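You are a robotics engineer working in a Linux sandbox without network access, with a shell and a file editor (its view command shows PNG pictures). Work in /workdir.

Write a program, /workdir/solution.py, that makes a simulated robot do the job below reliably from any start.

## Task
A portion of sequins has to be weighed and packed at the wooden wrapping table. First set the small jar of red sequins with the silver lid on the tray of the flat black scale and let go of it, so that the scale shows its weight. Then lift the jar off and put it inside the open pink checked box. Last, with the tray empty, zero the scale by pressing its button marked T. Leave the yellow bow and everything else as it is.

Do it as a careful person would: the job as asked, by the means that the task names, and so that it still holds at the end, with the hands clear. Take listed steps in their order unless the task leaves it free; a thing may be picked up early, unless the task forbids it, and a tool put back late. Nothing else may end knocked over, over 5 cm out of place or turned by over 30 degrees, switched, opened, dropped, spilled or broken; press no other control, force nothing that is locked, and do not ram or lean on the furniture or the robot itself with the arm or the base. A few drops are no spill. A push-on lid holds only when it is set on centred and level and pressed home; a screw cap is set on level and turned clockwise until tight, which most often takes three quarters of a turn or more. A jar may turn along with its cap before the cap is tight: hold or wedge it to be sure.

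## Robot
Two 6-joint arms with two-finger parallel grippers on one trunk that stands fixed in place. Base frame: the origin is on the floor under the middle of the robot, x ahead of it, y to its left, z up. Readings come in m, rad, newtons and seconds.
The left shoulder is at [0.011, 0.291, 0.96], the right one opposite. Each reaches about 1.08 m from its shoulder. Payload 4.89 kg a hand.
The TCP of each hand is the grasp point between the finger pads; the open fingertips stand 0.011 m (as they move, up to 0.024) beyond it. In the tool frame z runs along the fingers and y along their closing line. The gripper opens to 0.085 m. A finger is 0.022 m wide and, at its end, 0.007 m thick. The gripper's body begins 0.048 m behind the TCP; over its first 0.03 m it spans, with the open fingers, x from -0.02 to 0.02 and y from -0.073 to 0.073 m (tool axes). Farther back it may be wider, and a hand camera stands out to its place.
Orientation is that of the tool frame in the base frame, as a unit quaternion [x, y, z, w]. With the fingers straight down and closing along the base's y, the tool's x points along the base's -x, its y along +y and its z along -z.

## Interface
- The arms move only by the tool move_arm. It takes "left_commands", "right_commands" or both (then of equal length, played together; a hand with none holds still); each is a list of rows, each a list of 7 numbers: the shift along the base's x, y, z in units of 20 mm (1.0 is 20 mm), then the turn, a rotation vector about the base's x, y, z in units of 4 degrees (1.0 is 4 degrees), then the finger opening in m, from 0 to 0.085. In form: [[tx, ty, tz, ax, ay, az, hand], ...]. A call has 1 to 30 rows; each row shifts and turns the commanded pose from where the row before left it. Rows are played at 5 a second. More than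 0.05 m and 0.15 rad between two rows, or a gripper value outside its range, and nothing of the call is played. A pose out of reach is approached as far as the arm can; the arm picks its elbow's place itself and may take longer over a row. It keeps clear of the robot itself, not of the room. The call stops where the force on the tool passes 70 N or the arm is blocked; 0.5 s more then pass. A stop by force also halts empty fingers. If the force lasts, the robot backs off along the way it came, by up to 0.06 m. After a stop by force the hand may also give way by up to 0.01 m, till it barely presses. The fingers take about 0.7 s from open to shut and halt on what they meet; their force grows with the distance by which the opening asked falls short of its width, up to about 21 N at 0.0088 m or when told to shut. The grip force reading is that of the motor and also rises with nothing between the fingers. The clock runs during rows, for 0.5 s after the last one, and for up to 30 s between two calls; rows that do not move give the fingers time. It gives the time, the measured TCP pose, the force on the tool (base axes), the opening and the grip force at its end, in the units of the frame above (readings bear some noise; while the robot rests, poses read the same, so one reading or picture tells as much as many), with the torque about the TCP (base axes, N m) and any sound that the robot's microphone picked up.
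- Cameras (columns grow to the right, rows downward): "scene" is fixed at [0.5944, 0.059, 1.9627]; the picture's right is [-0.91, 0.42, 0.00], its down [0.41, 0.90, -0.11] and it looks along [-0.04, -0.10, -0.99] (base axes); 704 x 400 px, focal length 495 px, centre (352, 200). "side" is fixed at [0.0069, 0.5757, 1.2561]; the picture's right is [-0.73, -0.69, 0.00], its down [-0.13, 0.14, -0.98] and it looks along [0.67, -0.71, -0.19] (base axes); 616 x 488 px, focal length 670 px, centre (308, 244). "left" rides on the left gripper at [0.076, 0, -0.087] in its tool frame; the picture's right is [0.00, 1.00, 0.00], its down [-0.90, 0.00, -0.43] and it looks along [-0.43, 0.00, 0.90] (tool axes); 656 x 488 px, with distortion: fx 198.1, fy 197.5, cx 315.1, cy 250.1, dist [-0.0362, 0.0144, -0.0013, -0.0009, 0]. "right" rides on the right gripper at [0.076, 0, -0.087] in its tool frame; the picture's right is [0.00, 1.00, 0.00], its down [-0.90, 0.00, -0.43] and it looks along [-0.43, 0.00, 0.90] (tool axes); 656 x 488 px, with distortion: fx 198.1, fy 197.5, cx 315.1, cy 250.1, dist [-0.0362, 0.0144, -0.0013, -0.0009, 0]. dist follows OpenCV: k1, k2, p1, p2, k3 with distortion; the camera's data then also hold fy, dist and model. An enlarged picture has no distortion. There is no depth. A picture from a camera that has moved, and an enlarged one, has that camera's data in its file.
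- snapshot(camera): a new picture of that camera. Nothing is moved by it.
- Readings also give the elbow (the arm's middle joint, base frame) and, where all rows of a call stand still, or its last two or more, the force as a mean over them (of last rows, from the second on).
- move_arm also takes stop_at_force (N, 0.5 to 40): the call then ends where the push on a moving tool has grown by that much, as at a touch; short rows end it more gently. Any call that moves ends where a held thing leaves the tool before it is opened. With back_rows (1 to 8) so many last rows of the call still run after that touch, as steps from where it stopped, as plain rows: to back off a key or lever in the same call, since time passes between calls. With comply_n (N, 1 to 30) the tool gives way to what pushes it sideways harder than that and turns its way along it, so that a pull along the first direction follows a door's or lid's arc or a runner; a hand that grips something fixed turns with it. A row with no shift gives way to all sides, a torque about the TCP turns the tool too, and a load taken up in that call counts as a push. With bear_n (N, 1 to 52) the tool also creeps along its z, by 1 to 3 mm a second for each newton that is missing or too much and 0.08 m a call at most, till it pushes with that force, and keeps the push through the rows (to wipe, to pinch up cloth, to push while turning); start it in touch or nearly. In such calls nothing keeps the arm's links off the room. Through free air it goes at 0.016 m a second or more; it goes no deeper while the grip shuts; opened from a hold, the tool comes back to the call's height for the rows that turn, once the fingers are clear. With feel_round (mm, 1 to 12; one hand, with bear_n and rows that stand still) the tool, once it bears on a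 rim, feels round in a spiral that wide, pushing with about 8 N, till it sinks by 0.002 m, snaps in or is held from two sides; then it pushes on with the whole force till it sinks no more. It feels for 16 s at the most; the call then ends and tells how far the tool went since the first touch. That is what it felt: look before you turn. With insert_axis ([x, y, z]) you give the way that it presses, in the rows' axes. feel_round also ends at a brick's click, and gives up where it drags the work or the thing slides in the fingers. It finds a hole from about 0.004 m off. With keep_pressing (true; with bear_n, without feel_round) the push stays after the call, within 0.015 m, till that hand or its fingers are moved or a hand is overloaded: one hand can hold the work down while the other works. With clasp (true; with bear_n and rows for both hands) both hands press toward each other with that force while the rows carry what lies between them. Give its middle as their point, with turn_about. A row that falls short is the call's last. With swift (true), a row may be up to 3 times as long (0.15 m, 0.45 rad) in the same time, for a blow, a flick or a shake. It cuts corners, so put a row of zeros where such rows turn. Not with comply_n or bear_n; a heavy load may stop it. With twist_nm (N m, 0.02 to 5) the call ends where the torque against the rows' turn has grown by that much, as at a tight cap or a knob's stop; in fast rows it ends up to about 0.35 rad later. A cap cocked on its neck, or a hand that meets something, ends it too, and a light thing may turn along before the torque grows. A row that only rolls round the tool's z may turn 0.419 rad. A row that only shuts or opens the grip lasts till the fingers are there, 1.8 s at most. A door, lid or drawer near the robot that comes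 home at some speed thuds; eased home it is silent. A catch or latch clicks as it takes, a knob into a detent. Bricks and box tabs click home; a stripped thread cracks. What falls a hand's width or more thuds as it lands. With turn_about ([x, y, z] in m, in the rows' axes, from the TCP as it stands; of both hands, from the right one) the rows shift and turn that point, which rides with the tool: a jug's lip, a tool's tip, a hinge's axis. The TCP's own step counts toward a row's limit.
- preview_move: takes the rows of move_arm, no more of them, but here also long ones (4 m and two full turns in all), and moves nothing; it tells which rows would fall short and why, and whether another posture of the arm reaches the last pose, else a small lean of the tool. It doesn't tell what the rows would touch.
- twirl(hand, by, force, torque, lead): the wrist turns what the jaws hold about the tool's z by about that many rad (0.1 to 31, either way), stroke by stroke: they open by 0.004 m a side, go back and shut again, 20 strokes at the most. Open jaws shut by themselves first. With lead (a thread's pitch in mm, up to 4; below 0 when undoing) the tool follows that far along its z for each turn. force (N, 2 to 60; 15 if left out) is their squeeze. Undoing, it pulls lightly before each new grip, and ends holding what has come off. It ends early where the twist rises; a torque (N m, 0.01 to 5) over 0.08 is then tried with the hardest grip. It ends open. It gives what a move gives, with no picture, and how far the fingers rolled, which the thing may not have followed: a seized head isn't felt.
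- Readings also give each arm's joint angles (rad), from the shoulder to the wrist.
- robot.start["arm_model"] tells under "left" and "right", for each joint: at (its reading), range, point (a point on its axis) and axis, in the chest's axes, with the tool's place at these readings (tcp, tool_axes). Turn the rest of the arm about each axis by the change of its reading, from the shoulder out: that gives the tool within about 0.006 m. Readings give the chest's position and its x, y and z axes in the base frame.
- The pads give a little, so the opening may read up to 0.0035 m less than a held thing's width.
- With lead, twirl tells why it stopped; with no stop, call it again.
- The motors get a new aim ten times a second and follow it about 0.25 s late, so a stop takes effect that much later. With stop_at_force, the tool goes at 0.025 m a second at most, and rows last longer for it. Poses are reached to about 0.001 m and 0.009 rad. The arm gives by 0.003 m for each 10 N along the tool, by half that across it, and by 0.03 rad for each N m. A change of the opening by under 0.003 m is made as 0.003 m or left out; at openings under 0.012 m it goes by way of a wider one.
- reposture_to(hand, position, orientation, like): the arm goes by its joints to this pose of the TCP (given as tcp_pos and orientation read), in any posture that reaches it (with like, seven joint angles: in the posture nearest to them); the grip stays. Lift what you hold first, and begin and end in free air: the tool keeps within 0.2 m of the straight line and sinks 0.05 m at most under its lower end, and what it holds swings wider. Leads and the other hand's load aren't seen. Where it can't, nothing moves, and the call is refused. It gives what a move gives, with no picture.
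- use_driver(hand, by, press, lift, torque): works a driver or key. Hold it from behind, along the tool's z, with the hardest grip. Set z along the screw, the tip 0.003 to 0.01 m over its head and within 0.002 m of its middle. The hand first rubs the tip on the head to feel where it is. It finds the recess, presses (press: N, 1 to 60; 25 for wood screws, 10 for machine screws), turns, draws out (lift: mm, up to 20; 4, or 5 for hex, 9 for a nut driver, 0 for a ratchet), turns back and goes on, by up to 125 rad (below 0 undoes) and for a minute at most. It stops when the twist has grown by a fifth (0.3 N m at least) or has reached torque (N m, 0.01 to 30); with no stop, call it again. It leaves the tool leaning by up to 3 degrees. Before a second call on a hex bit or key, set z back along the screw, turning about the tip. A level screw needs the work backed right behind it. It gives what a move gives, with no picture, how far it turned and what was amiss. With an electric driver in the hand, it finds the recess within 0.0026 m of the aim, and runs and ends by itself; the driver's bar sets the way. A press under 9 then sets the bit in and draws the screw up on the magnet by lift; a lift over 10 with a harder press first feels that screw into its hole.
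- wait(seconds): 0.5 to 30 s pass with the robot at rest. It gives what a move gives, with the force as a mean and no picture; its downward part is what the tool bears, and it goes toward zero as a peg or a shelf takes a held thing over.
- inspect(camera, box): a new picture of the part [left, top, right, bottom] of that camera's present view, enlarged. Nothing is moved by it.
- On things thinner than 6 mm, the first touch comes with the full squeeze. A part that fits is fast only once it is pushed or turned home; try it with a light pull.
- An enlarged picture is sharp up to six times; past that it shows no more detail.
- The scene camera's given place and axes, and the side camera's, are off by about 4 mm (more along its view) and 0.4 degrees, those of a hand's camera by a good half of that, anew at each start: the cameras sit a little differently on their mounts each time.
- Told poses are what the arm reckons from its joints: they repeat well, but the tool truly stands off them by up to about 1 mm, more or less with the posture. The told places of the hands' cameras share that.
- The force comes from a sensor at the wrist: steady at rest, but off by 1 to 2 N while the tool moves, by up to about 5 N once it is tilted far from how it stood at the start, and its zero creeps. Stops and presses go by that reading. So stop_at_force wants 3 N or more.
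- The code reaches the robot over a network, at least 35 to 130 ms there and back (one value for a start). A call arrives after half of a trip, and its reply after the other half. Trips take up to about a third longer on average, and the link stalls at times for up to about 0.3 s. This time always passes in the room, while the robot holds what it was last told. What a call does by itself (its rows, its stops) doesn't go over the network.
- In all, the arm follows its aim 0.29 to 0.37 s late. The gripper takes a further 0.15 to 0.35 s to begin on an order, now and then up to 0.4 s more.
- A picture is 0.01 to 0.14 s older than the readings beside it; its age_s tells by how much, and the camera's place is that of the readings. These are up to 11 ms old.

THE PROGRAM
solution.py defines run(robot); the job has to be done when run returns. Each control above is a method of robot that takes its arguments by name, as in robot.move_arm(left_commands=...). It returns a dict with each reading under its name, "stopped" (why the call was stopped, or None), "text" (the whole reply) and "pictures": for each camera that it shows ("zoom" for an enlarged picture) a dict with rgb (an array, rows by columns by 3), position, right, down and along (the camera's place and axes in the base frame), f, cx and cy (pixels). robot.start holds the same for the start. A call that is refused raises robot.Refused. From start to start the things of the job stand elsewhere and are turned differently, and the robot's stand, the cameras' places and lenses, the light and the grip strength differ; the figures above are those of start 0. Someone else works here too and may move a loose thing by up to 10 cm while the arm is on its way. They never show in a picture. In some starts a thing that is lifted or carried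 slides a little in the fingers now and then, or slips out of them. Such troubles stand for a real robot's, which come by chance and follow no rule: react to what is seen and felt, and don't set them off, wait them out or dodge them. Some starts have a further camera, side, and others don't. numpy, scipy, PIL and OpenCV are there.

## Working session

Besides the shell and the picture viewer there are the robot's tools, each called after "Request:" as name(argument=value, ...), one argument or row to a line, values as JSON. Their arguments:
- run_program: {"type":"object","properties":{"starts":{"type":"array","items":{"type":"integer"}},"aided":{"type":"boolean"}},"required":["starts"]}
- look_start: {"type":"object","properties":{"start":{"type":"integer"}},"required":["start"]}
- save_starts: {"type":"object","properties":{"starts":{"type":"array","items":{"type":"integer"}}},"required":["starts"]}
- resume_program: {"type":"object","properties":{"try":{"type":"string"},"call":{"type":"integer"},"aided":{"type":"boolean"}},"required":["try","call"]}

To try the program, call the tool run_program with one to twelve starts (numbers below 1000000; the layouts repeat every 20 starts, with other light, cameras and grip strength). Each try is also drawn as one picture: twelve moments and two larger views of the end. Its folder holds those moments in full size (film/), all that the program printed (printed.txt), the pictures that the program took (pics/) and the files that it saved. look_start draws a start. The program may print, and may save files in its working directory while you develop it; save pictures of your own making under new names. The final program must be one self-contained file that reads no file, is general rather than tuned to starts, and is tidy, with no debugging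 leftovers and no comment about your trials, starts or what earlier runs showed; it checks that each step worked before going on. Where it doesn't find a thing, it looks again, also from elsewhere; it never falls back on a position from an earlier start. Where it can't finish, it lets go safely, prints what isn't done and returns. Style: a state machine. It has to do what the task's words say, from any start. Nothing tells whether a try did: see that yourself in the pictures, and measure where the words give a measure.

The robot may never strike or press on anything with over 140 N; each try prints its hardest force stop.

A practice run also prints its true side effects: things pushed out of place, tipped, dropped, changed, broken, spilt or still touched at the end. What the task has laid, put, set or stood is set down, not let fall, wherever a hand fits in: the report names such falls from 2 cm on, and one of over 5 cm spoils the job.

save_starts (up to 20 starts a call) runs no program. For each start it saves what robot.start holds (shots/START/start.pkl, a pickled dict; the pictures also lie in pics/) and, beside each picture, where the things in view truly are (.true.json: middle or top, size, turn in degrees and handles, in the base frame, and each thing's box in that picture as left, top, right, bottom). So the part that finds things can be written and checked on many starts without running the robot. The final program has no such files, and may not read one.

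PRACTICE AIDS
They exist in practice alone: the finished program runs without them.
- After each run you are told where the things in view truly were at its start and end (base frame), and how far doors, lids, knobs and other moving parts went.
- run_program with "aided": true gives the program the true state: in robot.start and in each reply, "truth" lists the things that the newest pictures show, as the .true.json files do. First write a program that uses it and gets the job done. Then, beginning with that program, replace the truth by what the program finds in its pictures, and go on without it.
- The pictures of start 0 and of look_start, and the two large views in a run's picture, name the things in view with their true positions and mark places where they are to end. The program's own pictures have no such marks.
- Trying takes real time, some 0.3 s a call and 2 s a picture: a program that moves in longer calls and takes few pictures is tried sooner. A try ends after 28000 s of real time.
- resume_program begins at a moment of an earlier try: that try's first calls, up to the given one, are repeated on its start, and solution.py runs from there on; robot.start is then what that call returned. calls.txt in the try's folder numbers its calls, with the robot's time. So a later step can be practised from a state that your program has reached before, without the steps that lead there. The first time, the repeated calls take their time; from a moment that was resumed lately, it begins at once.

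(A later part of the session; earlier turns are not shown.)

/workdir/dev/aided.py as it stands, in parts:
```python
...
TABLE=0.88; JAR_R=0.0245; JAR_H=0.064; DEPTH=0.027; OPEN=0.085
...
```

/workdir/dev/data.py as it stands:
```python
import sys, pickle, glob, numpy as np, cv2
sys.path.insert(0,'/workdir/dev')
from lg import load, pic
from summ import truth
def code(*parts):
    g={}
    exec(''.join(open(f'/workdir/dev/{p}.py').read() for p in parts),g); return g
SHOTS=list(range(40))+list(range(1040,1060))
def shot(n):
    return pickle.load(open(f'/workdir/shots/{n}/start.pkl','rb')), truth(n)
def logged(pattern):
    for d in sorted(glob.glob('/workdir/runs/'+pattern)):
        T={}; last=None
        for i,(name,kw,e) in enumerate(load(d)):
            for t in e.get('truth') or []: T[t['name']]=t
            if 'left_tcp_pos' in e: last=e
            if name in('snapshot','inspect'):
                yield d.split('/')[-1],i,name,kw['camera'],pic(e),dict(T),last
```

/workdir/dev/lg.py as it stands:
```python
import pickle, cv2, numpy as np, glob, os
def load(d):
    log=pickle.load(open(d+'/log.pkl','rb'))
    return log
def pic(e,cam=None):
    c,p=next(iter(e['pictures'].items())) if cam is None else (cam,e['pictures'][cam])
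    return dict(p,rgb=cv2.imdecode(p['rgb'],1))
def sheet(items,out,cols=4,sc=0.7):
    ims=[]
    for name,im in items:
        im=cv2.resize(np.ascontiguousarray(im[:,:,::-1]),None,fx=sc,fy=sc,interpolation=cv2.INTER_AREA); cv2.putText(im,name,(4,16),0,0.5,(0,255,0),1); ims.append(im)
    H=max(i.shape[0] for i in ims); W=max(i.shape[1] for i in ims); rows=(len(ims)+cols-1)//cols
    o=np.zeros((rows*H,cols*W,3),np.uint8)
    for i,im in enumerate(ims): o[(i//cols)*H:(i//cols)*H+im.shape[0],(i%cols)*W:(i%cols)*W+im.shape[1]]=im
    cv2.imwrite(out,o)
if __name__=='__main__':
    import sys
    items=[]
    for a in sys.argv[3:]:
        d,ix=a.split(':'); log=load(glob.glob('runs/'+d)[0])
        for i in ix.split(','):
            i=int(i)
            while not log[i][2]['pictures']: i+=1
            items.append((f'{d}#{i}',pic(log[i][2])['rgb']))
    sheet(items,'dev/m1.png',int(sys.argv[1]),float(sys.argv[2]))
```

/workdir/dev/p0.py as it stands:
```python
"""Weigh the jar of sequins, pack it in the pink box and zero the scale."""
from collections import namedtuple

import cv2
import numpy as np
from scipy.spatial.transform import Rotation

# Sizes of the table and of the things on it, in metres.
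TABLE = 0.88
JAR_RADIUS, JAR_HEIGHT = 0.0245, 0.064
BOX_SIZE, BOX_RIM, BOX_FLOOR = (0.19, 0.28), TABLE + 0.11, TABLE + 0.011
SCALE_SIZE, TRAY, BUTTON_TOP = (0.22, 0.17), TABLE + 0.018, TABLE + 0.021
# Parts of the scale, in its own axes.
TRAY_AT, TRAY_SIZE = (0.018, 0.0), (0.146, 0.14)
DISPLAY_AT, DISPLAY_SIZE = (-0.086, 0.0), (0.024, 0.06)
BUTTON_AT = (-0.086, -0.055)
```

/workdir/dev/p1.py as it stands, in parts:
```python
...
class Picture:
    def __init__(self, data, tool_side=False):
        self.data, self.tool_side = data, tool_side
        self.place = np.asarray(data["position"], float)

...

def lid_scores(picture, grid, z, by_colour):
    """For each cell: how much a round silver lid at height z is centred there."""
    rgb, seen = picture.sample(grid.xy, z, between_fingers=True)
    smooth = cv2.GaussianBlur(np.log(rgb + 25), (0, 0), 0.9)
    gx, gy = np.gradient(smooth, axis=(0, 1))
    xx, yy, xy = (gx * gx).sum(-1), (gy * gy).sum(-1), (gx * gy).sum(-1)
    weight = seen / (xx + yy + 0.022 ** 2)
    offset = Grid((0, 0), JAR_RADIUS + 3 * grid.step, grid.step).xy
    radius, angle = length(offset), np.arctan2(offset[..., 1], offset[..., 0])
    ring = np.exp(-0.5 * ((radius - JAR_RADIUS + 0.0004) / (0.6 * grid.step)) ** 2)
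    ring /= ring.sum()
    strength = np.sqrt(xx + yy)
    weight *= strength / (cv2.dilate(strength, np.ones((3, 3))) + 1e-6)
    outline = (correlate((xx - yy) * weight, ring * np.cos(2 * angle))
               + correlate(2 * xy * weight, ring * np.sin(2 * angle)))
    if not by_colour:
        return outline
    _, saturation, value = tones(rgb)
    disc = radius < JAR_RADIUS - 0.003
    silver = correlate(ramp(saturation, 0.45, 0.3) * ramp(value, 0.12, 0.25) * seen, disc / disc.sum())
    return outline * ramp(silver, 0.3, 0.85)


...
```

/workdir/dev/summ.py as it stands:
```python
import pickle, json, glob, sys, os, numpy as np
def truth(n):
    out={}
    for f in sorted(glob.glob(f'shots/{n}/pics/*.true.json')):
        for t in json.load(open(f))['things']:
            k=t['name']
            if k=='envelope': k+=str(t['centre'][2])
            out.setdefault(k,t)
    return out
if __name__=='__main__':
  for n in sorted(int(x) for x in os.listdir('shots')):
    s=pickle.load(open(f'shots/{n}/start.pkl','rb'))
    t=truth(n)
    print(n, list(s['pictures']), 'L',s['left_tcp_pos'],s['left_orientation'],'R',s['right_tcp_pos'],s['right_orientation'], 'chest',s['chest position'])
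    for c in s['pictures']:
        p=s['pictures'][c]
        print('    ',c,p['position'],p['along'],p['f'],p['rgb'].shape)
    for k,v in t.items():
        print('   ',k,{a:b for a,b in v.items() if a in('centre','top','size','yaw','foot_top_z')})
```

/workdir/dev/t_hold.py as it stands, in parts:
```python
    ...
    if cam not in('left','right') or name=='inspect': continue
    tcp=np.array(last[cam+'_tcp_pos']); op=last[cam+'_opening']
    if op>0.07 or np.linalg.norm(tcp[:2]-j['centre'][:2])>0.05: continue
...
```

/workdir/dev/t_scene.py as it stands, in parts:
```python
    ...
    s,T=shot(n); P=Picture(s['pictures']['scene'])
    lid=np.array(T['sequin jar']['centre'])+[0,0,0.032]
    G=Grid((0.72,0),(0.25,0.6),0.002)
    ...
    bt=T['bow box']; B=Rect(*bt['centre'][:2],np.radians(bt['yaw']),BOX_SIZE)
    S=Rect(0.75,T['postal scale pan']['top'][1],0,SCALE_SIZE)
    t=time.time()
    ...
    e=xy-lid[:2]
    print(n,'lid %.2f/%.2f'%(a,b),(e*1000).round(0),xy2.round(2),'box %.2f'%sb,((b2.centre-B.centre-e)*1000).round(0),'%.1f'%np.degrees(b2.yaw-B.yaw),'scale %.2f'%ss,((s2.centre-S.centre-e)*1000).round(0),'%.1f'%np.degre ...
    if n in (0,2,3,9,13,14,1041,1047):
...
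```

View /workdir/dev/m1.png

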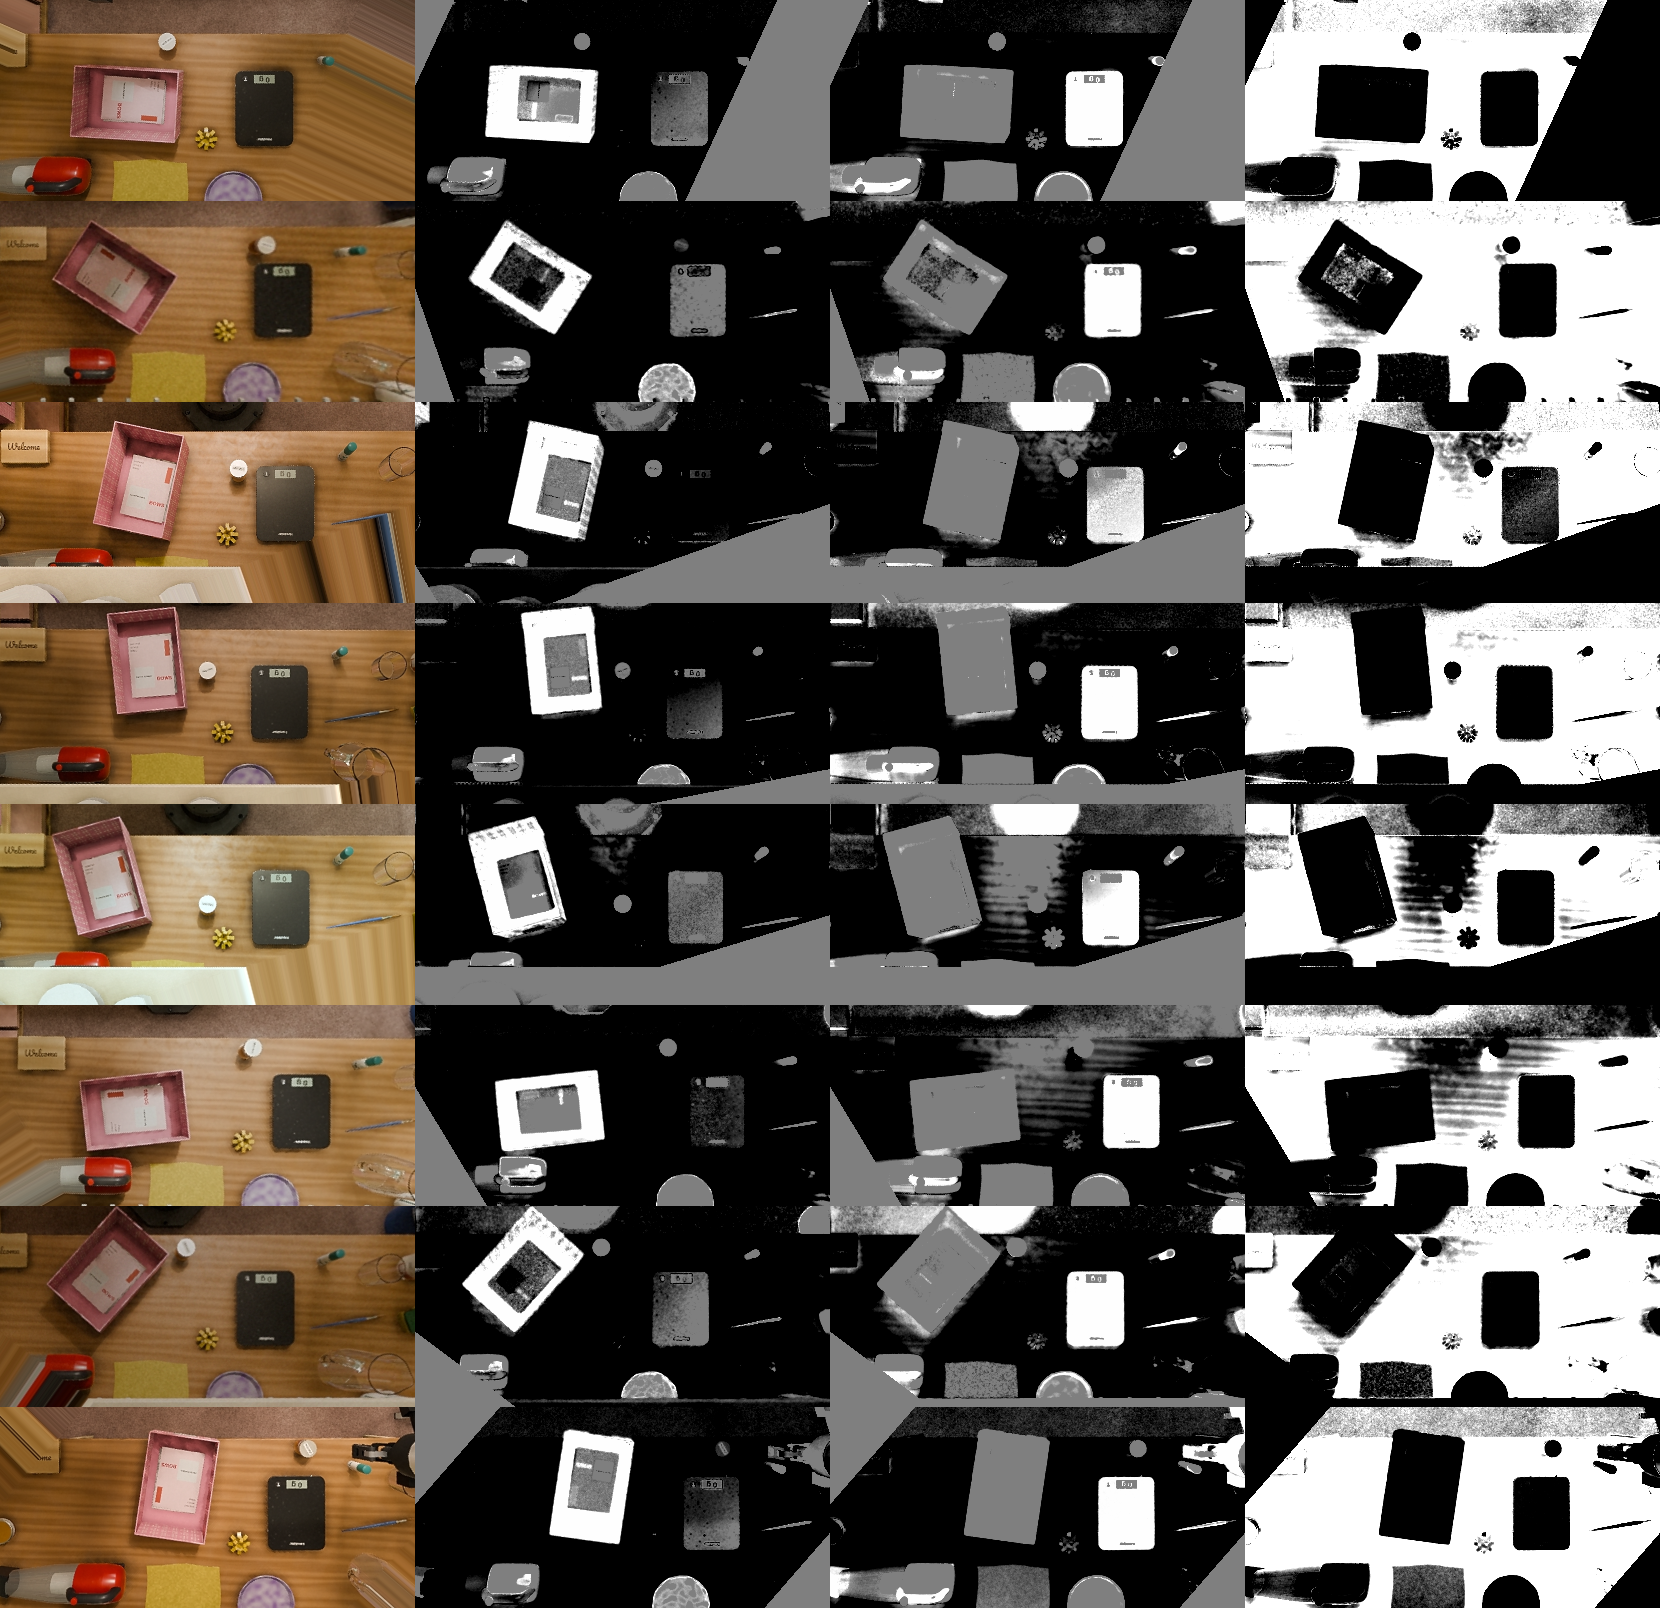

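```bash
cd /workdir && cat > dev/t_inbox.py <<'E'
from data import *
import re
src=open('dev/p0.py').read()+open('dev/p1.py').read()
cases=[]
for d,i,name,cam,p,T,last in logged('006*'):
    j=T['sequin jar']; lid=np.array(j['centre'])+[0,0,0.032]; b=np.array(T['bow box']['centre'])
    if cam=='side' or j['tilt']>10 or np.linalg.norm(lid[:2]-b[:2])>0.12 or lid[2]>0.96: continue
    if cam!='scene' and (name=='inspect' or last[cam+'_opening']<0.08 or np.linalg.norm(np.array(last[cam+'_tcp_pos'])[:2]-lid[:2])>0.08 or p['position'][2]-lid[2]<0.12): continue
    if cam=='scene' and (i>len(load('runs/'+d))-3 or min(np.linalg.norm(np.array(last[h+'_tcp_pos'])[:2]-lid[:2]) for h in('left','right'))<0.2): continue
    cases.append((d[4:]+'#%d%s'%(i,cam[0]+name[0]),p,cam!='scene',lid))
print([c[0] for c in cases])
for floor,sig,step in [(0.022,0.9,0.001),(0.012,0.9,0.001),(0.006,0.9,0.001),(0.006,1.5,0.001),(0.022,0.9,0.002),(0.012,0.9,0.002),(0.006,0.9,0.002),(0.012,0.6,0.002),(0.01,0.9,0.0015)]:
    g={}; exec(src.replace('0.022 ** 2','%f ** 2'%floor).replace('(0, 0), 0.9)','(0, 0), %f)'%sig),g)
    out=[]
    for n,p,h,lid in cases:
        G=g['Grid'](lid,0.17,step); P=g['Picture'](p,h)
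        sc=np.max([g['lid_scores'](P,G,z,True) for z in (np.arange(0.938,0.975,0.0045) if h else [0.955])],0)
        dist=np.linalg.norm(G.xy-lid[:2],axis=-1)
        out.append('%.2f/%.2f'%(sc[dist<0.02].max(),sc[dist>0.03].max()))
    print(floor,sig,step,' '.join(out))
E
python3 dev/t_inbox.py
```

```text
['start1#54rs', 'start1#58ss', 'start1#59si', 'start14#54rs', 'start14#58ss', 'start14#59si', 'start16#81rs', 'start16#85ss', 'start16#86si', 'start2#53ls', 'start2#57ss', 'start2#58si', 'start4#87rs', 'start4#91ss', 'start4#92si']
0.022 0.9 0.001 0.47/0.34 0.63/0.29 0.71/0.21 0.41/0.30 0.41/0.22 0.55/0.30 0.73/0.34 0.66/0.25 0.72/0.26 0.46/0.33 0.55/0.30 0.56/0.39 0.68/0.29 0.70/0.23 0.75/0.32
0.012 0.9 0.001 0.55/0.37 0.68/0.33 0.73/0.23 0.49/0.34 0.49/0.24 0.63/0.33 0.75/0.35 0.70/0.26 0.74/0.30 0.54/0.35 0.64/0.33 0.60/0.40 0.71/0.32 0.73/0.26 0.77/0.34
0.006 0.9 0.001 0.61/0.40 0.69/0.35 0.74/0.24 0.56/0.37 0.55/0.27 0.67/0.34 0.76/0.35 0.71/0.27 0.75/0.32 0.59/0.35 0.69/0.35 0.62/0.41 0.73/0.35 0.74/0.29 0.77/0.35
0.006 1.5 0.001 0.60/0.46 0.77/0.38 0.82/0.27 0.58/0.40 0.60/0.29 0.71/0.35 0.79/0.41 0.81/0.28 0.85/0.36 0.61/0.36 0.71/0.38 0.73/0.45 0.76/0.40 0.82/0.35 0.85/0.39
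0.022 0.9 0.002 0.41/0.37 0.64/0.32 0.65/0.24 0.38/0.36 0.44/0.28 0.42/0.30 0.70/0.40 0.70/0.24 0.69/0.28 0.41/0.33 0.57/0.32 0.50/0.40 0.60/0.34 0.71/0.30 0.68/0.34
0.012 0.9 0.002 0.48/0.41 0.67/0.34 0.67/0.25 0.46/0.39 0.51/0.29 0.47/0.31 0.71/0.39 0.73/0.25 0.72/0.29 0.48/0.33 0.62/0.33 0.54/0.41 0.63/0.36 0.73/0.31 0.69/0.36
0.006 0.9 0.002 0.53/0.43 0.68/0.34 0.68/0.27 0.50/0.40 0.55/0.30 0.50/0.32 0.71/0.39 0.74/0.26 0.73/0.31 0.51/0.33 0.65/0.34 0.56/0.41 0.64/0.39 0.74/0.35 0.70/0.37
0.012 0.6 0.002 0.48/0.37 0.61/0.31 0.61/0.22 0.45/0.35 0.49/0.25 0.44/0.30 0.67/0.35 0.64/0.22 0.62/0.26 0.46/0.32 0.60/0.31 0.48/0.38 0.59/0.34 0.69/0.28 0.62/0.32
0.01 0.9 0.0015 0.54/0.41 0.68/0.35 0.70/0.24 0.52/0.37 0.54/0.26 0.57/0.31 0.73/0.39 0.73/0.26 0.76/0.30 0.51/0.34 0.64/0.34 0.63/0.43 0.67/0.36 0.76/0.30 0.75/0.32
```

```bash
cd /workdir && cat > dev/p1.py <<'E'
# ------------------------------------------------------------------ geometry

def turn(angle):
    return np.array([[np.cos(angle), -np.sin(angle)], [np.sin(angle), np.cos(angle)]])


def ramp(value, zero, one):
    return np.clip((value - zero) / (one - zero), 0, 1)


def length(vector):
    return np.linalg.norm(vector, axis=-1)


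class Rect(namedtuple("Rect", "x y yaw size")):
    """A rectangle seen from above."""

    @property
    def centre(self):
        return np.array([self.x, self.y])

    def point(self, local):
        return self.centre + np.asarray(local) @ turn(self.yaw).T

    def part(self, local, size):
        return Rect(*self.point(local), self.yaw, size)

    def corners(self):
        return self.point(np.array([[1, 1], [-1, 1], [-1, -1], [1, -1]]) * self.size / 2)

    def distance(self, xy):
        """Distance from the outline, negative inside."""
        over = np.abs((xy - self.centre) @ turn(self.yaw)) - np.array(self.size) / 2
        return length(np.maximum(over, 0)) + np.minimum(over.max(axis=-1), 0)


class Grid:
    """A level raster; rows run along x and columns along y."""

    def __init__(self, centre, half, step):
        count = np.round(np.broadcast_to(half, 2) / step).astype(int)
        self.step, self.shape = step, tuple(2 * count + 1)
        self.origin = np.asarray(centre[:2]) - count * step
        self.xy = self.origin + step * np.moveaxis(np.indices(self.shape), 0, -1)

    def value(self, raster, xy):
        cell = np.round((xy - self.origin) / self.step).astype(int)
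        cell = np.clip(cell, 0, np.array(self.shape) - 1)
        return raster[cell[..., 0], cell[..., 1]]

    def peak(self, raster):
        cell = np.unravel_index(np.argmax(raster), self.shape)
        return float(raster[cell]), self.xy[cell]

    def hull(self, points):
        """How much of each cell the convex hull of the points covers."""
        cells = np.clip((points - self.origin) / self.step, -3000, 3000)[:, ::-1]
        cover = np.zeros(self.shape, np.uint8)
        cv2.fillConvexPoly(cover, cv2.convexHull((cells * 16).astype(np.int32)), 255, cv2.LINE_AA, 4)
        return cover / np.float32(255)


WORK = Grid((0.72, 0.0), (0.3, 0.62), 0.003)


# ------------------------------------------------------------------ seeing

class Picture:
    def __init__(self, data, on_hand=False, shift=(0, 0)):
        self.data, self.on_hand = data, on_hand
        self.place = np.asarray(data["position"], float) + [*shift, 0]

    def slopes(self, xy, z):
        ray = np.concatenate([xy, np.full_like(xy[..., :1], z)], axis=-1) - self.place
        depth = np.maximum(ray @ self.data["along"], 1e-4)
        return [np.clip(ray @ self.data[axis] / depth, -3, 3) for axis in ("right", "down")]

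    def pixels(self, x, y):
        k1, k2, p1, p2, k3 = self.data.get("dist", [0] * 5)
        r2 = x * x + y * y
        radial = 1 + r2 * (k1 + r2 * (k2 + r2 * k3))
        u = x * radial + 2 * p1 * x * y + p2 * (r2 + 2 * x * x)
        v = y * radial + 2 * p2 * x * y + p1 * (r2 + 2 * y * y)
        return (self.data["cx"] + self.data["f"] * u,
                self.data["cy"] + self.data.get("fy", self.data["f"]) * v)

    def sample(self, xy, z, between_fingers=False):
        """Colours of the points xy at height z, and which of them are in view."""
        x, y = self.slopes(xy, z)
        u, v = self.pixels(x, y)
        rgb = self.data["rgb"]
        seen = (u > 1) & (v > 1) & (u < rgb.shape[1] - 2) & (v < rgb.shape[0] - 2)
        seen &= (np.abs(x) < 2.5) & (np.abs(y) < 2.5)
        if self.on_hand and not between_fingers:
            seen &= y < -0.18 + 0.68 * np.maximum(np.abs(x) - 0.25, 0)
        colours = cv2.remap(np.float32(rgb), np.float32(u), np.float32(v), cv2.INTER_LINEAR,
                            borderMode=cv2.BORDER_REPLICATE)
        return colours, seen

    def silhouette(self, rect, top):
        """The part of the table that an upright block covers or hides."""
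        foot, eye = rect.corners(), self.place
        cast = eye[:2] + (foot - eye[:2]) * (eye[2] - TABLE) / max(eye[2] - top, 0.01)
        return WORK.hull(np.vstack([foot, cast]))


def correlate(raster, kernel):
    return cv2.filter2D(np.float32(raster), -1, np.float32(kernel), borderType=cv2.BORDER_CONSTANT)


def mean_over(raster, region):
    return correlate(raster, region / region.sum())


def tones(rgb):
    """Hue in degrees (red is 0), saturation and brightness."""
    hue, saturation, value = cv2.split(cv2.cvtColor(rgb / np.float32(255), cv2.COLOR_RGB2HSV))
    return (hue + 180) % 360 - 180, saturation, value


def lid_scores(picture, grid, z, by_colour):
    """For each cell: how well a round silver lid at height z, centred there, fits."""
    rgb, seen = picture.sample(grid.xy, z, between_fingers=True)
    gx, gy = np.gradient(cv2.GaussianBlur(np.log(rgb + 25), (0, 0), 0.9), axis=(0, 1))
    xx, yy, xy = (gx * gx).sum(-1), (gy * gy).sum(-1), (gx * gy).sum(-1)
    strength = np.sqrt(xx + yy)
    crest = strength / (cv2.dilate(strength, np.ones((3, 3))) + 1e-6)
    weight = seen * crest / (strength ** 2 + 0.008 ** 2)
    offset = Grid((0, 0), JAR_RADIUS + 3 * grid.step, grid.step).xy
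    radius, angle = length(offset), np.arctan2(offset[..., 1], offset[..., 0])
    ring = np.exp(-0.5 * ((radius - JAR_RADIUS + 0.0004) / (0.6 * grid.step)) ** 2)
    ring /= ring.sum()
    outline = (correlate((xx - yy) * weight, ring * np.cos(2 * angle))
               + correlate(2 * xy * weight, ring * np.sin(2 * angle)))
    if not by_colour:
        return outline
    _, saturation, value = tones(rgb)
    silver = ramp(saturation, 0.45, 0.3) * ramp(value, 0.12, 0.25) * seen
    return outline * ramp(mean_over(silver, radius < JAR_RADIUS - 0.003), 0.3, 0.85)


def best_lid(picture, near, within, heights, step=0.001, by_colour=True):
    """The best match for the lid near a place: its score and its middle."""
    grid = Grid(near, within + JAR_RADIUS + 0.005, step)
    allowed = length(grid.xy - near[:2]) <= within
    found = [(*grid.peak(lid_scores(picture, grid, z, by_colour) * allowed), z) for z in heights]
    score, xy, z = max(found, key=lambda match: match[0])
    return score, np.append(xy, z)


def roundness(picture, lid):
    """The share of the lid's rim along which the picture has an edge."""
    angles = np.linspace(0, 2 * np.pi, 120, endpoint=False)
    radii = JAR_RADIUS - 0.0003 + 0.0005 * np.arange(-10, 11)
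    xy = lid[:2] + radii[:, None] * np.column_stack([np.cos(angles), np.sin(angles)])[:, None]
    rgb, _ = picture.sample(xy, lid[2], between_fingers=True)
    sectors = np.log(rgb + 25).reshape(24, 5, -1, 3).mean(axis=1)
    edges = length(sectors[:, 3:] - sectors[:, :-3])
    rim, inside = edges[:, 6:12].max(axis=1), edges[:, :5].max(axis=1)
    return float(np.mean(ramp(rim / (inside + 0.01), 1.0, 2.0)))


E
cat > dev/t_round.py <<'E'
from data import *
g=code('p0','p1'); globals().update(g)
cases=[]
for d,i,name,cam,p,T,last in logged('006*'):
    j=T['sequin jar']; lid=np.array(j['centre'])+[0,0,0.032]; b=np.array(T['bow box']['centre'])
    if cam=='side' or j['tilt']>10 or lid[2]>0.965: continue
    inbox=np.linalg.norm(lid[:2]-b[:2])<0.12
    if cam!='scene' and (name=='inspect' or last[cam+'_opening']<0.08 or np.linalg.norm(np.array(last[cam+'_tcp_pos'])[:2]-lid[:2])>0.08 or p['position'][2]-lid[2]<0.1): continue
    if cam=='scene' and (not inbox or i>len(load('runs/'+d))-3 or min(np.linalg.norm(np.array(last[h+'_tcp_pos'])[:2]-lid[:2]) for h in('left','right'))<0.2): continue
    cases.append((d[4:]+'#%d%s%s'%(i,cam[0]+name[0],'B'*int(inbox)),p,cam!='scene',lid))
for n in SHOTS[::3]:
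    s,T=shot(n); cases.append((str(n),s['pictures']['scene'],False,np.array(T['sequin jar']['centre'])+[0,0,0.032]))
for k,(n,p,h,lid) in enumerate(cases):
    P=Picture(p,h); hs=lid[2]+np.arange(-0.012,0.0125,0.003) if h else [lid[2]]
    a,q=best_lid(P,lid,0.025,hs)
    G=Grid(lid,0.2 if h or 'B' in n else (0.3,0.6),0.002); fs=[]
    for z in ([0.944,0.955,0.965] if h else [0.955]):
        sc=lid_scores(P,G,z,True)*(length(G.xy-lid[:2])>0.035)
        for _ in range(3):
            b,xy=G.peak(sc); sc*=length(G.xy-xy)>0.02
            b,f=best_lid(P,xy,0.004,[z]); fs.append((b,roundness(P,f)))
    fs=np.array(fs); m=fs[fs.prod(1).argmax()]
    print(n,'%.2f %.2f / %.2f %.2f'%(a,roundness(P,q),*m),end=' | ' if k%3<2 else '\n')
E
python3 dev/t_round.py
```

```text
start1#6ls 0.80 1.00 / 0.35 0.42 | start1#8ls 0.76 1.00 / 0.32 0.44 | start1#23ls 0.85 1.00 / 0.41 0.47
start1#31rs 0.85 1.00 / 0.36 0.47 | start1#33rs 0.77 1.00 / 0.45 0.35 | start1#54rsB 0.60 0.85 / 0.32 0.57
start1#58ssB 0.69 0.97 / 0.34 0.46 | start1#59siB 0.74 1.00 / 0.23 0.42 | start14#6ls 0.83 1.00 / 0.29 0.53
start14#8ls 0.81 1.00 / 0.24 0.50 | start14#23ls 0.83 1.00 / 0.40 0.48 | start14#31rs 0.83 1.00 / 0.36 0.73
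start14#33rs 0.77 1.00 / 0.53 0.46 | start14#54rsB 0.54 0.88 / 0.36 0.64 | start14#58ssB 0.53 0.70 / 0.33 0.50
start14#59siB 0.66 1.00 / 0.25 0.34 | start16#6ls 0.84 1.00 / 0.34 0.46 | start16#8ls 0.81 1.00 / 0.24 0.51
start16#21ls 0.63 0.99 / 0.46 0.37 | start16#23ls 0.86 1.00 / 0.60 0.44 | start16#31rs 0.86 1.00 / 0.30 0.53
start16#33rs 0.80 1.00 / 0.39 0.44 | start16#52rs 0.88 1.00 / 0.27 0.53 | start16#58rs 0.83 1.00 / 0.39 0.51
start16#60rs 0.59 0.98 / 0.19 0.28 | start16#81rsB 0.76 0.89 / 0.33 0.62 | start16#85ssB 0.70 1.00 / 0.22 0.49
start16#86siB 0.75 1.00 / 0.25 0.37 | start2#6ls 0.83 1.00 / 0.19 0.58 | start2#8ls 0.26 1.00 / 0.27 0.36
start2#23ls 0.77 1.00 / 0.31 0.55 | start2#30ls 0.86 1.00 / 0.38 0.31 | start2#32ls 0.85 1.00 / 0.50 0.43
start2#53lsB 0.57 0.88 / 0.33 0.52 | start2#57ssB 0.67 0.72 / 0.34 0.44 | start2#58siB 0.62 1.00 / 0.41 0.42
start3#6ls 0.80 1.00 / 0.26 0.48 | start3#8ls 0.77 1.00 / 0.30 0.54 | start4#6ls 0.82 1.00 / 0.18 0.45
start4#9ls 0.86 1.00 / 0.31 0.48 | start4#12ls 0.86 1.00 / 0.34 0.59 | start4#14ls 0.85 1.00 / 0.30 0.51
start4#29ls 0.70 0.88 / 0.30 0.52 | start4#37rs 0.84 1.00 / 0.26 0.43 | start4#39rs 0.79 1.00 / 0.35 0.60
start4#58rs 0.86 1.00 / 0.31 0.49 | start4#64rs 0.80 1.00 / 0.31 0.49 | start4#66rs 0.51 0.91 / 0.25 0.54
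start4#87rsB 0.71 0.98 / 0.33 0.48 | start4#91ssB 0.74 1.00 / 0.25 0.56 | start4#92siB 0.77 1.00 / 0.25 0.47
0 0.70 1.00 / 0.32 0.46 | 3 0.70 1.00 / 0.30 0.59 | 6 0.74 1.00 / 0.36 0.53
9 0.76 1.00 / 0.37 0.43 | 12 0.75 1.00 / 0.29 0.46 | 15 0.73 1.00 / 0.31 0.60
18 0.77 0.98 / 0.28 0.58 | 21 0.63 1.00 / 0.27 0.39 | 24 0.72 1.00 / 0.35 0.60
27 0.72 1.00 / 0.29 0.54 | 30 0.73 1.00 / 0.40 0.58 | 33 0.80 1.00 / 0.43 0.43
36 0.78 0.97 / 0.48 0.39 | 39 0.75 1.00 / 0.33 0.44 | 1042 0.67 1.00 / 0.35 0.74
1045 0.77 1.00 / 0.48 0.50 | 1048 0.70 1.00 / 0.24 0.65 | 1051 0.72 1.00 / 0.20 0.44
1054 0.72 1.00 / 0.29 0.55 | 1057 0.77 1.00 / 0.33 0.71 | 
```

```bash
cd /workdir && cat >> dev/p1.py <<'E'
def lid_candidate(picture, near, within, by_colour):
    """The likeliest standing jar near a place, and how sure that is."""
    spread = (-0.009, 0, 0.009) if picture.on_hand else (0,)
    grid = Grid(near, within + JAR_RADIUS + 0.005, 0.002)
    allowed = length(grid.xy - near[:2]) <= within
    best = (0.0, None)
    for z in BOX_FLOOR + JAR_HEIGHT + 1.3 * np.array(spread):
        scores = lid_scores(picture, grid, z, by_colour) * allowed
        for _ in range(3):
            xy = grid.peak(scores)[1]
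            scores[length(grid.xy - xy) < 0.02] = 0
            heights = z + (np.arange(-0.009, 0.01, 0.003) if picture.on_hand else np.zeros(1))
            score, lid = best_lid(picture, xy, 0.008, heights, by_colour=by_colour)
            best = max(best, (score * roundness(picture, lid), lid), key=lambda match: match[0])
    return best


def lying_candidate(picture, near, within, floor):
    """The likeliest jar on its side: how sure, its middle and the heading of its lid."""
    grid = Grid(near, within + 0.05, 0.002)
    rgb, seen = picture.sample(grid.xy, floor + 1.5 * JAR_RADIUS, between_fingers=True)
    hue, saturation, value = tones(rgb)
    red = ramp(np.abs(hue - 2), 20, 14) * ramp(saturation, 0.58, 0.72) * ramp(value, 0.1, 0.2) * seen
    pale = ramp(saturation, 0.5, 0.3) * ramp(value, 0.25, 0.4) * seen
    offset = Grid((0, 0), 0.05, grid.step).xy
    best = (0.0, None, None)
    for heading in np.radians(np.arange(0, 360, 6)):
        jar = Rect(0, 0, heading, (JAR_HEIGHT, 2 * JAR_RADIUS))
        sequins = jar.part((-0.012, 0), (0.04, 0.045)).distance(offset)
        neck = jar.part((0.02, 0), (0.022, 0.042)).distance(offset)
        body = mean_over(red, sequins < 0) - mean_over(red, (sequins > 0) & (sequins < 0.012))
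        scores = body * mean_over(pale, neck < 0) * (length(grid.xy - near[:2]) <= within)
        best = max(best, (*grid.peak(scores), heading), key=lambda match: match[0])
    return best


def woodness(rgb):
    hue, saturation, value = tones(rgb)
    return ramp(hue, 17, 23) * ramp(hue, 46, 42) * ramp(saturation, 0.33, 0.45) * ramp(value, 0.2, 0.32)


def box_evidence(rgb):
    """+1 on the box's pink, -1 on what is brown, 0 on anything else."""
    hue, saturation, value = tones(rgb)
    coloured = ramp(saturation, 0.12, 0.22) * ramp(value, 0.12, 0.2)
    pink = ramp(hue, -35, -22) * ramp(hue, 14, 8) * ramp(saturation, 0.85, 0.75)
    return coloured * (pink - ramp(hue, 14, 22) * ramp(hue, 70, 55))


def scale_evidence(rgb):
    """+1 on what is black, -1 on what is bright brown, 0 on anything else."""
    hue, saturation, value = tones(rgb)
    chroma = saturation * value
    black = ramp(value, 0.55, 0.4) * ramp(chroma, 0.17, 0.11)
    return black - ramp(chroma, 0.15, 0.21) * ramp(hue, 12, 20) * ramp(hue, 60, 48)


Block = namedtuple("Block", "name size top evidence")
BOX = Block("box", BOX_SIZE, BOX_RIM, box_evidence)
SCALE = Block("scale", SCALE_SIZE, TRAY, scale_evidence)


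def search_block(block, picture):
    """The rough outline of a block anywhere on the table, or None."""
    grid = Grid((0.72, 0.0), (0.36, 0.66), 0.006)
    rgb, seen = picture.sample(grid.xy, block.top)
    evidence = block.evidence(rgb) * seen
    offset = Grid((0, 0), 0.2, grid.step).xy
    best = (0.0, None, None)
    for yaw in np.radians(np.arange(-90, 90, 7.5)):
        distance = Rect(0, 0, yaw, block.size).distance(offset)
        inner = mean_over(evidence, (distance < 0) & (distance > -0.025))
        outer = mean_over(evidence, (distance > 0) & (distance < 0.025))
        scores = np.minimum(inner, (inner - outer) / 2)
        best = max(best, (*grid.peak(scores), yaw), key=lambda match: match[0])
    score, xy, yaw = best
    return Rect(*xy, yaw, block.size) if score > 0.3 else None


def refine_block(block, pictures, rect):
    """Shift and turn an outline until it best explains the pictures."""
    views = []
    for picture in pictures:
        rgb, seen = picture.sample(WORK.xy, TABLE)
        views.append((picture, block.evidence(rgb) * seen))

    def score(place):
        outline = Rect(*place, block.size)
        return sum(np.vdot(evidence, picture.silhouette(outline, block.top)) for picture, evidence in views)

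    place, step = np.array(rect[:3]), 0.016
    best = score(place)
    while step > 0.0009:
        trials = place + step * np.vstack([np.diag([1, 1, 8]), -np.diag([1, 1, 8])])
        scores = [score(trial) for trial in trials]
        if max(scores) > best + 150 * step:
            best, place = max(scores), trials[np.argmax(scores)]
        else:
            step /= 2
    return Rect(*place, block.size)


def bare_share(block, picture, rect):
    """The share of a block's border in which the picture shows bare wood."""
    grid = Grid(rect.centre, 0.18, 0.004)
    rgb, seen = picture.sample(grid.xy, block.top)
    distance = rect.distance(grid.xy)
    return float(np.mean((woodness(rgb) * seen)[(distance < -0.005) & (distance > -0.025)]))


def find_display(picture, scale, within):
    """The outline of the scale's lit display, or None."""
    guess = scale.part(DISPLAY_AT, DISPLAY_SIZE)
    grid = Grid(guess.centre, within + 0.05, 0.001)
    rgb, seen = picture.sample(grid.xy, TRAY)
    level = np.log(rgb[..., 1] + 25)
    offset = Grid((0, 0), 0.042, grid.step).xy
    best = (0.0, None, None)
    for yaw in scale.yaw + np.radians(np.arange(-6, 7, 2)):
        distance = Rect(0, 0, yaw, DISPLAY_SIZE).distance(offset)
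        scores = (mean_over(level, (distance < 0) & (distance > -0.003))
                  - mean_over(level, (distance > 0) & (distance < 0.003)))
        scores *= (mean_over(seen, distance < 0.002) > 0.99) & (length(grid.xy - guess.centre) <= within)
        best = max(best, (*grid.peak(scores), yaw), key=lambda match: match[0])
    score, xy, yaw = best
    return Rect(*xy, yaw, DISPLAY_SIZE) if score > 0.3 else None


def shows_weight(picture, scale):
    """True for a reading of several digits, False for a lone zero, None if unreadable."""
    display = find_display(picture, scale, 0.02)
    if display is None:
        return None
    local = Grid((0, 0), np.array(DISPLAY_SIZE) / 2 - 0.0025, 0.0004).xy
    green = cv2.GaussianBlur(picture.sample(display.point(local), TRAY)[0][..., 1], (0, 0), 1)
    paper = cv2.morphologyEx(green, cv2.MORPH_CLOSE, np.ones((17, 17)))
    ink = np.sort(1 - green / (paper + 1), axis=0)[-6:].mean(axis=0)
    if ink.max() < 0.2:
        return None
    span = np.ptp(local[0, ink > max(0.1, 0.35 * ink.max()), 1]) / DISPLAY_SIZE[1]
    return None if span < 0.35 else bool(span > 0.58)


def find_button(picture, scale):
    """The middle of the round button with the white T, or None."""
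    grid = Grid(BUTTON_AT, 0.035, 0.0005)
    rgb, seen = picture.sample(scale.point(grid.xy), BUTTON_TOP)
    offset = Grid((0, 0), 0.007, grid.step).xy
    bar = Rect(0.0036, 0, 0, (0.0016, 0.0082)).distance(offset)
    stem = Rect(0, 0, 0, (0.0088, 0.0016)).distance(offset)
    glyph = ramp(np.minimum(bar, stem), 0.0006, -0.0004)
    match = cv2.matchTemplate(np.ascontiguousarray(rgb[..., 1]), np.float32(glyph), cv2.TM_CCOEFF_NORMED)
    match = np.pad(match, glyph.shape[0] // 2) * (mean_over(seen, length(offset) < 0.007) > 0.99)
    score, local = grid.peak(match)
    return scale.point(local) if score > 0.7 else None


def edge_map(picture):
    """Sharp outlines on the table; wood grain, glare and shadows are softer."""
    rgb, seen = picture.sample(WORK.xy, TABLE)
    gx, gy = np.gradient(cv2.GaussianBlur(np.log(rgb + 25), (0, 0), 0.8), axis=(0, 1))
    return np.sqrt((gx * gx + gy * gy).sum(-1)) * seen


E
cat > dev/t_rest.py <<'E'
from data import *
g=code('p0','p1'); globals().update(g)
import time
bad=0; ims=[]
for n in SHOTS:
    s,T=shot(n); P=Picture(s['pictures']['scene'])
    bt=T['bow box']; B=Rect(*bt['centre'][:2],np.radians(bt['yaw']),BOX_SIZE); S=Rect(0.75,T['postal scale pan']['top'][1],0,SCALE_SIZE)
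    t=time.time()
    b=search_block(BOX,P); sc=search_block(SCALE,P)
    if b is None or sc is None: print(n,'none',b,sc); continue
    b=refine_block(BOX,[P],b); sc=refine_block(SCALE,[P],sc)
    t1=time.time()-t
    a,lid=lid_candidate(P,np.array([0.72,0]),0.5,True)
    t2=time.time()-t
    l=lying_candidate(P,np.array([0.72,0]),0.5,TABLE)
    t3=time.time()-t
    d=find_display(P,sc,0.02); d2=find_display(P,sc._replace(yaw=sc.yaw+np.pi),0.02)
    e=lid[:2]-T['sequin jar']['centre'][:2]
    print(n,'%.2f'%a,(e*1e3).round(0),'ly %.2f'%l[0],'b',((b.centre-B.centre-e)*1e3).round(0),'%.0f'%((np.degrees(b.yaw-B.yaw)+90)%180-90),'s',((sc.centre-S.centre-e)*1e3).round(0),'%.0f'%np.degrees(sc.yaw),d and ((d.centre-S.point(DISPLAY_AT)-e)*1e3).round(0),d2 is None,'bare %.2f %.2f'%(bare_share(BOX,P,b),bare_share(SCALE,P,sc)),'%.1f %.1f %.1f'%(t1,t2,t3) if n==0 else '',end=' | ' if n%2==0 else '\n')
    if n in (0,2,3,9,13,14,1041,1047):
        E=edge_map(P); ims.append(np.hstack([P.sample(WORK.xy,TABLE)[0],np.dstack([np.clip(E*1000,0,255)]*3),np.dstack([(E>0.1)*255]*3)]))
cv2.imwrite('dev/m1.png',np.uint8(np.vstack(ims)[:,:,::-1]))
E
python3 dev/t_rest.py
```

```text
0 0.76 [10. -2.] ly 0.20 b [ 1. -3.] -0 s [1. 1.] 0 [1. 1.] False bare 0.00 0.00 0.2 0.3 3.0 | 1 0.67 [-5.  3.] ly 0.43 b [-2.  2.] -0 s [-1.  3.] 0 [0. 4.] False bare 0.00 0.00 
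2 0.77 [-12.  -8.] ly 0.37 b [1. 5.] -0 s [-4. 12.] 0 [-3.  9.] True bare 0.00 0.03  | 3 0.76 [-1.  9.] ly 0.59 b [-3. -0.] -0 s [1. 3.] 0 [-4.  1.] False bare 0.00 0.02 
4 0.75 [-3.  2.] ly 0.46 b [1. 2.] 0 s [-1.  6.] 2 [-3.  4.] True bare 0.00 0.00  | 5 0.74 [4. 2.] ly 0.49 b [-1.  2.] 1 s [1. 2.] -0 [-1.  3.] False bare 0.00 0.00 
6 0.78 [ 7. -3.] ly 0.49 b [-5. -0.] 0 s [-1. -1.] 1 [-3.  1.] True bare 0.01 0.01  | 7 0.73 [-18.   4.] ly 0.29 b [-1.  1.] -0 s [2. 2.] 1 [-2.  2.] True bare 0.00 0.08 
8 0.81 [-3. -4.] ly 0.39 b [3. 3.] 0 s [1. 2.] 0 [1. 4.] True bare 0.00 0.01  | 9 0.78 [-11.  -4.] ly 0.49 b [-4.  1.] 0 s [ 0. -2.] 1 [-2. -2.] True bare 0.00 0.00 
10 0.77 [11. -4.] ly 0.19 b [-6.  2.] -1 s [-1.  2.] -2 [-2.  0.] True bare 0.00 0.05  | 11 0.81 [6. 5.] ly 0.42 b [1. 4.] 0 s [4. 5.] 2 [1. 4.] True bare 0.01 0.00 
12 0.78 [-2. -4.] ly 0.23 b [1. 3.] 1 s [-2.  4.] -2 [-3.  2.] False bare 0.00 0.01  | 13 0.80 [ 4. -3.] ly 0.73 b [-2.  1.] 0 s [ 0. -0.] 0 [-2.  0.] True bare 0.00 0.00 
14 0.71 [9. 1.] ly 0.48 b [-2.  2.] 1 s [-1.  1.] 1 [-1.  4.] True bare 0.00 0.01  | 15 0.75 [-1. -3.] ly 0.12 b [-3.  1.] -1 s [-1. -2.] -2 [ 0. -1.] False bare 0.00 0.01 
16 0.68 [-3.  1.] ly 0.48 b [1. 2.] 1 s [-1.  5.] 2 [-3.  3.] True bare 0.00 0.00  | 17 0.78 [ 5. -4.] ly 0.35 b [-2. -0.] 0 s [-316. -186.] -90 None True bare 0.00 0.06 
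18 0.78 [ 3. -4.] ly 0.44 b [-0.  4.] -0 s [-3.  4.] -2 [-1.  3.] True bare 0.00 0.10  | 19 0.83 [-4. -0.] ly 0.51 b [-2.  2.] -0 s [2. 0.] 0 [ 1. -1.] False bare 0.00 0.00 
20 0.76 [-5.  4.] ly 0.13 b [-1.  0.] -1 s [-3. -2.] 2 [-2.  0.] True bare 0.00 0.00  | 21 0.68 [  1. -10.] ly 0.16 b [-3.  2.] 0 s [0. 0.] 1 [-2.  2.] True bare 0.00 0.01 
22 0.73 [ 4. -1.] ly 0.42 b [-2. -2.] -0 s [0. 3.] 1 [-2.  1.] True bare 0.02 0.00  | 23 0.81 [-3.  4.] ly 0.22 b [2. 3.] 0 s [0. 2.] 2 [-2.  2.] True bare 0.00 0.00 
24 0.79 [-1.  4.] ly 0.12 b [ 2. -3.] 0 s [0. 3.] 0 [-2.  1.] False bare 0.00 0.00  | 25 0.75 [  2. -11.] ly 0.14 b [-3. -2.] 0 s [2. 3.] 0 [-3.  2.] True bare 0.00 0.00 
26 0.82 [ -3. -10.] ly 0.12 b [-2.  4.] 0 s [-1.  2.] -2 [-4.  3.] True bare 0.00 0.07  | 27 0.76 [ 5. -8.] ly 0.48 b [ 1. -0.] 1 s [1. 1.] 1 [0. 1.] True bare 0.00 0.00 
28 0.84 [-6. -9.] ly 0.24 b [2. 3.] -0 s [2. 2.] 1 [0. 2.] True bare 0.00 0.00  | 29 0.82 [5. 1.] ly 0.48 b [-2.  1.] -1 s [ 1. -3.] 1 [ 1. -1.] True bare 0.00 0.02 
30 0.79 [4. 2.] ly 0.56 b [-4. -2.] -0 s [-1.  1.] 0 [-3.  0.] True bare 0.00 0.00  | 31 0.71 [2. 3.] ly 0.41 b [-1. -1.] -0 s [1. 1.] 0 [-3.  0.] False bare 0.00 0.00 
32 0.84 [ 3. -3.] ly 0.48 b [1. 2.] 1 s [-1.  1.] 2 [-3. -1.] True bare 0.00 0.01  | 33 0.84 [4. 0.] ly 0.46 b [ 3. -0.] 1 s [-2. -0.] 2 [-1. -3.] True bare 0.00 0.02 
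34 0.72 [-5.  3.] ly 0.45 b [0. 2.] 1 s [-2.  3.] -2 [-2.  2.] True bare 0.00 0.07  | 35 0.75 [-9. -2.] ly 0.44 b [ 1. -0.] -0 s [-1.  2.] 0 [-3.  1.] False bare 0.00 0.00 
36 0.78 [-4.  2.] ly 0.49 b [1. 2.] 0 s [-1.  4.] 2 [-2.  4.] True bare 0.00 0.01  | 37 0.78 [-0. -4.] ly 0.27 b [-1.  2.] 0 s [0. 2.] 1 [0. 4.] True bare 0.00 0.00 
38 0.77 [ 6. -4.] ly 0.52 b [-4.  4.] 0 s [-1.  4.] 0 [-3.  0.] True bare 0.00 0.01  | 39 0.81 [10. -3.] ly 0.48 b [-6.  0.] 1 s [0. 0.] 0 [-3.  0.] True bare 0.00 0.00 
1040 0.83 [-7.  1.] ly 0.28 b [-1. -3.] -0 s [-1. -3.] 0 [-1. -3.] False bare 0.00 0.01  | 1041 0.74 [-2. -5.] ly 0.22 b [-2. -1.] -0 s [2. 2.] 0 [-2.  3.] True bare 0.00 0.00 
1042 0.73 [ 8. -6.] ly 0.48 b [-4.  1.] -1 s [1. 4.] -1 [-3.  1.] True bare 0.00 0.04  | 1043 0.79 [1. 9.] ly 0.51 b [0. 1.] -0 s [0. 3.] 0 [-2.  2.] True bare 0.00 0.00 
1044 0.79 [-8. -2.] ly 0.39 b [2. 2.] 0 s [0. 4.] 2 [-1.  4.] True bare 0.00 0.00  | 1045 0.81 [-2.  1.] ly 0.55 b [-3.  0.] -0 s [0. 5.] 0 [-2.  1.] True bare 0.00 0.01 
1046 0.81 [ 9. -6.] ly 0.45 b [-1.  2.] 1 s [-1. -0.] 1 [-2. -1.] True bare 0.00 0.00  | 1047 0.79 [  2. -11.] ly 0.44 b [2. 4.] 1 s [2. 2.] 2 [1. 3.] False bare 0.00 0.00 
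1048 0.78 [11.  4.] ly 0.49 b [4. 5.] 0 s [1. 2.] 1 [-2.  1.] False bare 0.00 0.01  | 1049 0.76 [-2. -1.] ly 0.19 b [ 0. -0.] 0 s [0. 5.] 0 [-3.  4.] True bare 0.00 0.00 
1050 0.74 [-1.  2.] ly 0.40 b [0. 3.] -0 s [ 1. -0.] -1 [1. 3.] True bare 0.00 0.00  | 1051 0.77 [-7. -3.] ly 0.44 b [-1.  2.] 0 s [-1.  1.] 2 [-1.  0.] True bare 0.00 0.01 
1052 0.78 [-7. -1.] ly 0.47 b [ 0. -1.] 1 s [-2. -1.] 0 [-3. -2.] False bare 0.00 0.01  | 1053 0.76 [-3.  0.] ly 0.46 b [-2.  1.] 0 s [1. 3.] 0 [-1.  3.] True bare 0.00 0.00 
1054 0.77 [-3.  8.] ly 0.45 b [0. 5.] 1 s [-3.  2.] 2 [-3.  1.] True bare 0.00 0.05  | 1055 0.81 [ 1. -4.] ly 0.47 b [-2. -1.] -1 s [-1. -0.] 0 [-2. -1.] False bare 0.00 0.01 
1056 0.74 [ 6. -3.] ly 0.50 b [3. 2.] 0 s [ 1. -2.] 1 [-1. -1.] True bare 0.00 0.00  | 1057 0.81 [4. 2.] ly 0.37 b [0. 3.] -0 s [-2.  2.] 0 [-1. -0.] False bare 0.00 0.01 
1058 0.82 [-6. -8.] ly 0.42 b [-0.  5.] -0 s [-1.  2.] 2 [-1.  3.] True bare 0.00 0.00  | 1059 0.82 [6. 3.] ly 0.51 b [-1. -3.] 1 s [-1. -1.] 0 [-2. -3.] True bare 0.00 0.00 
```

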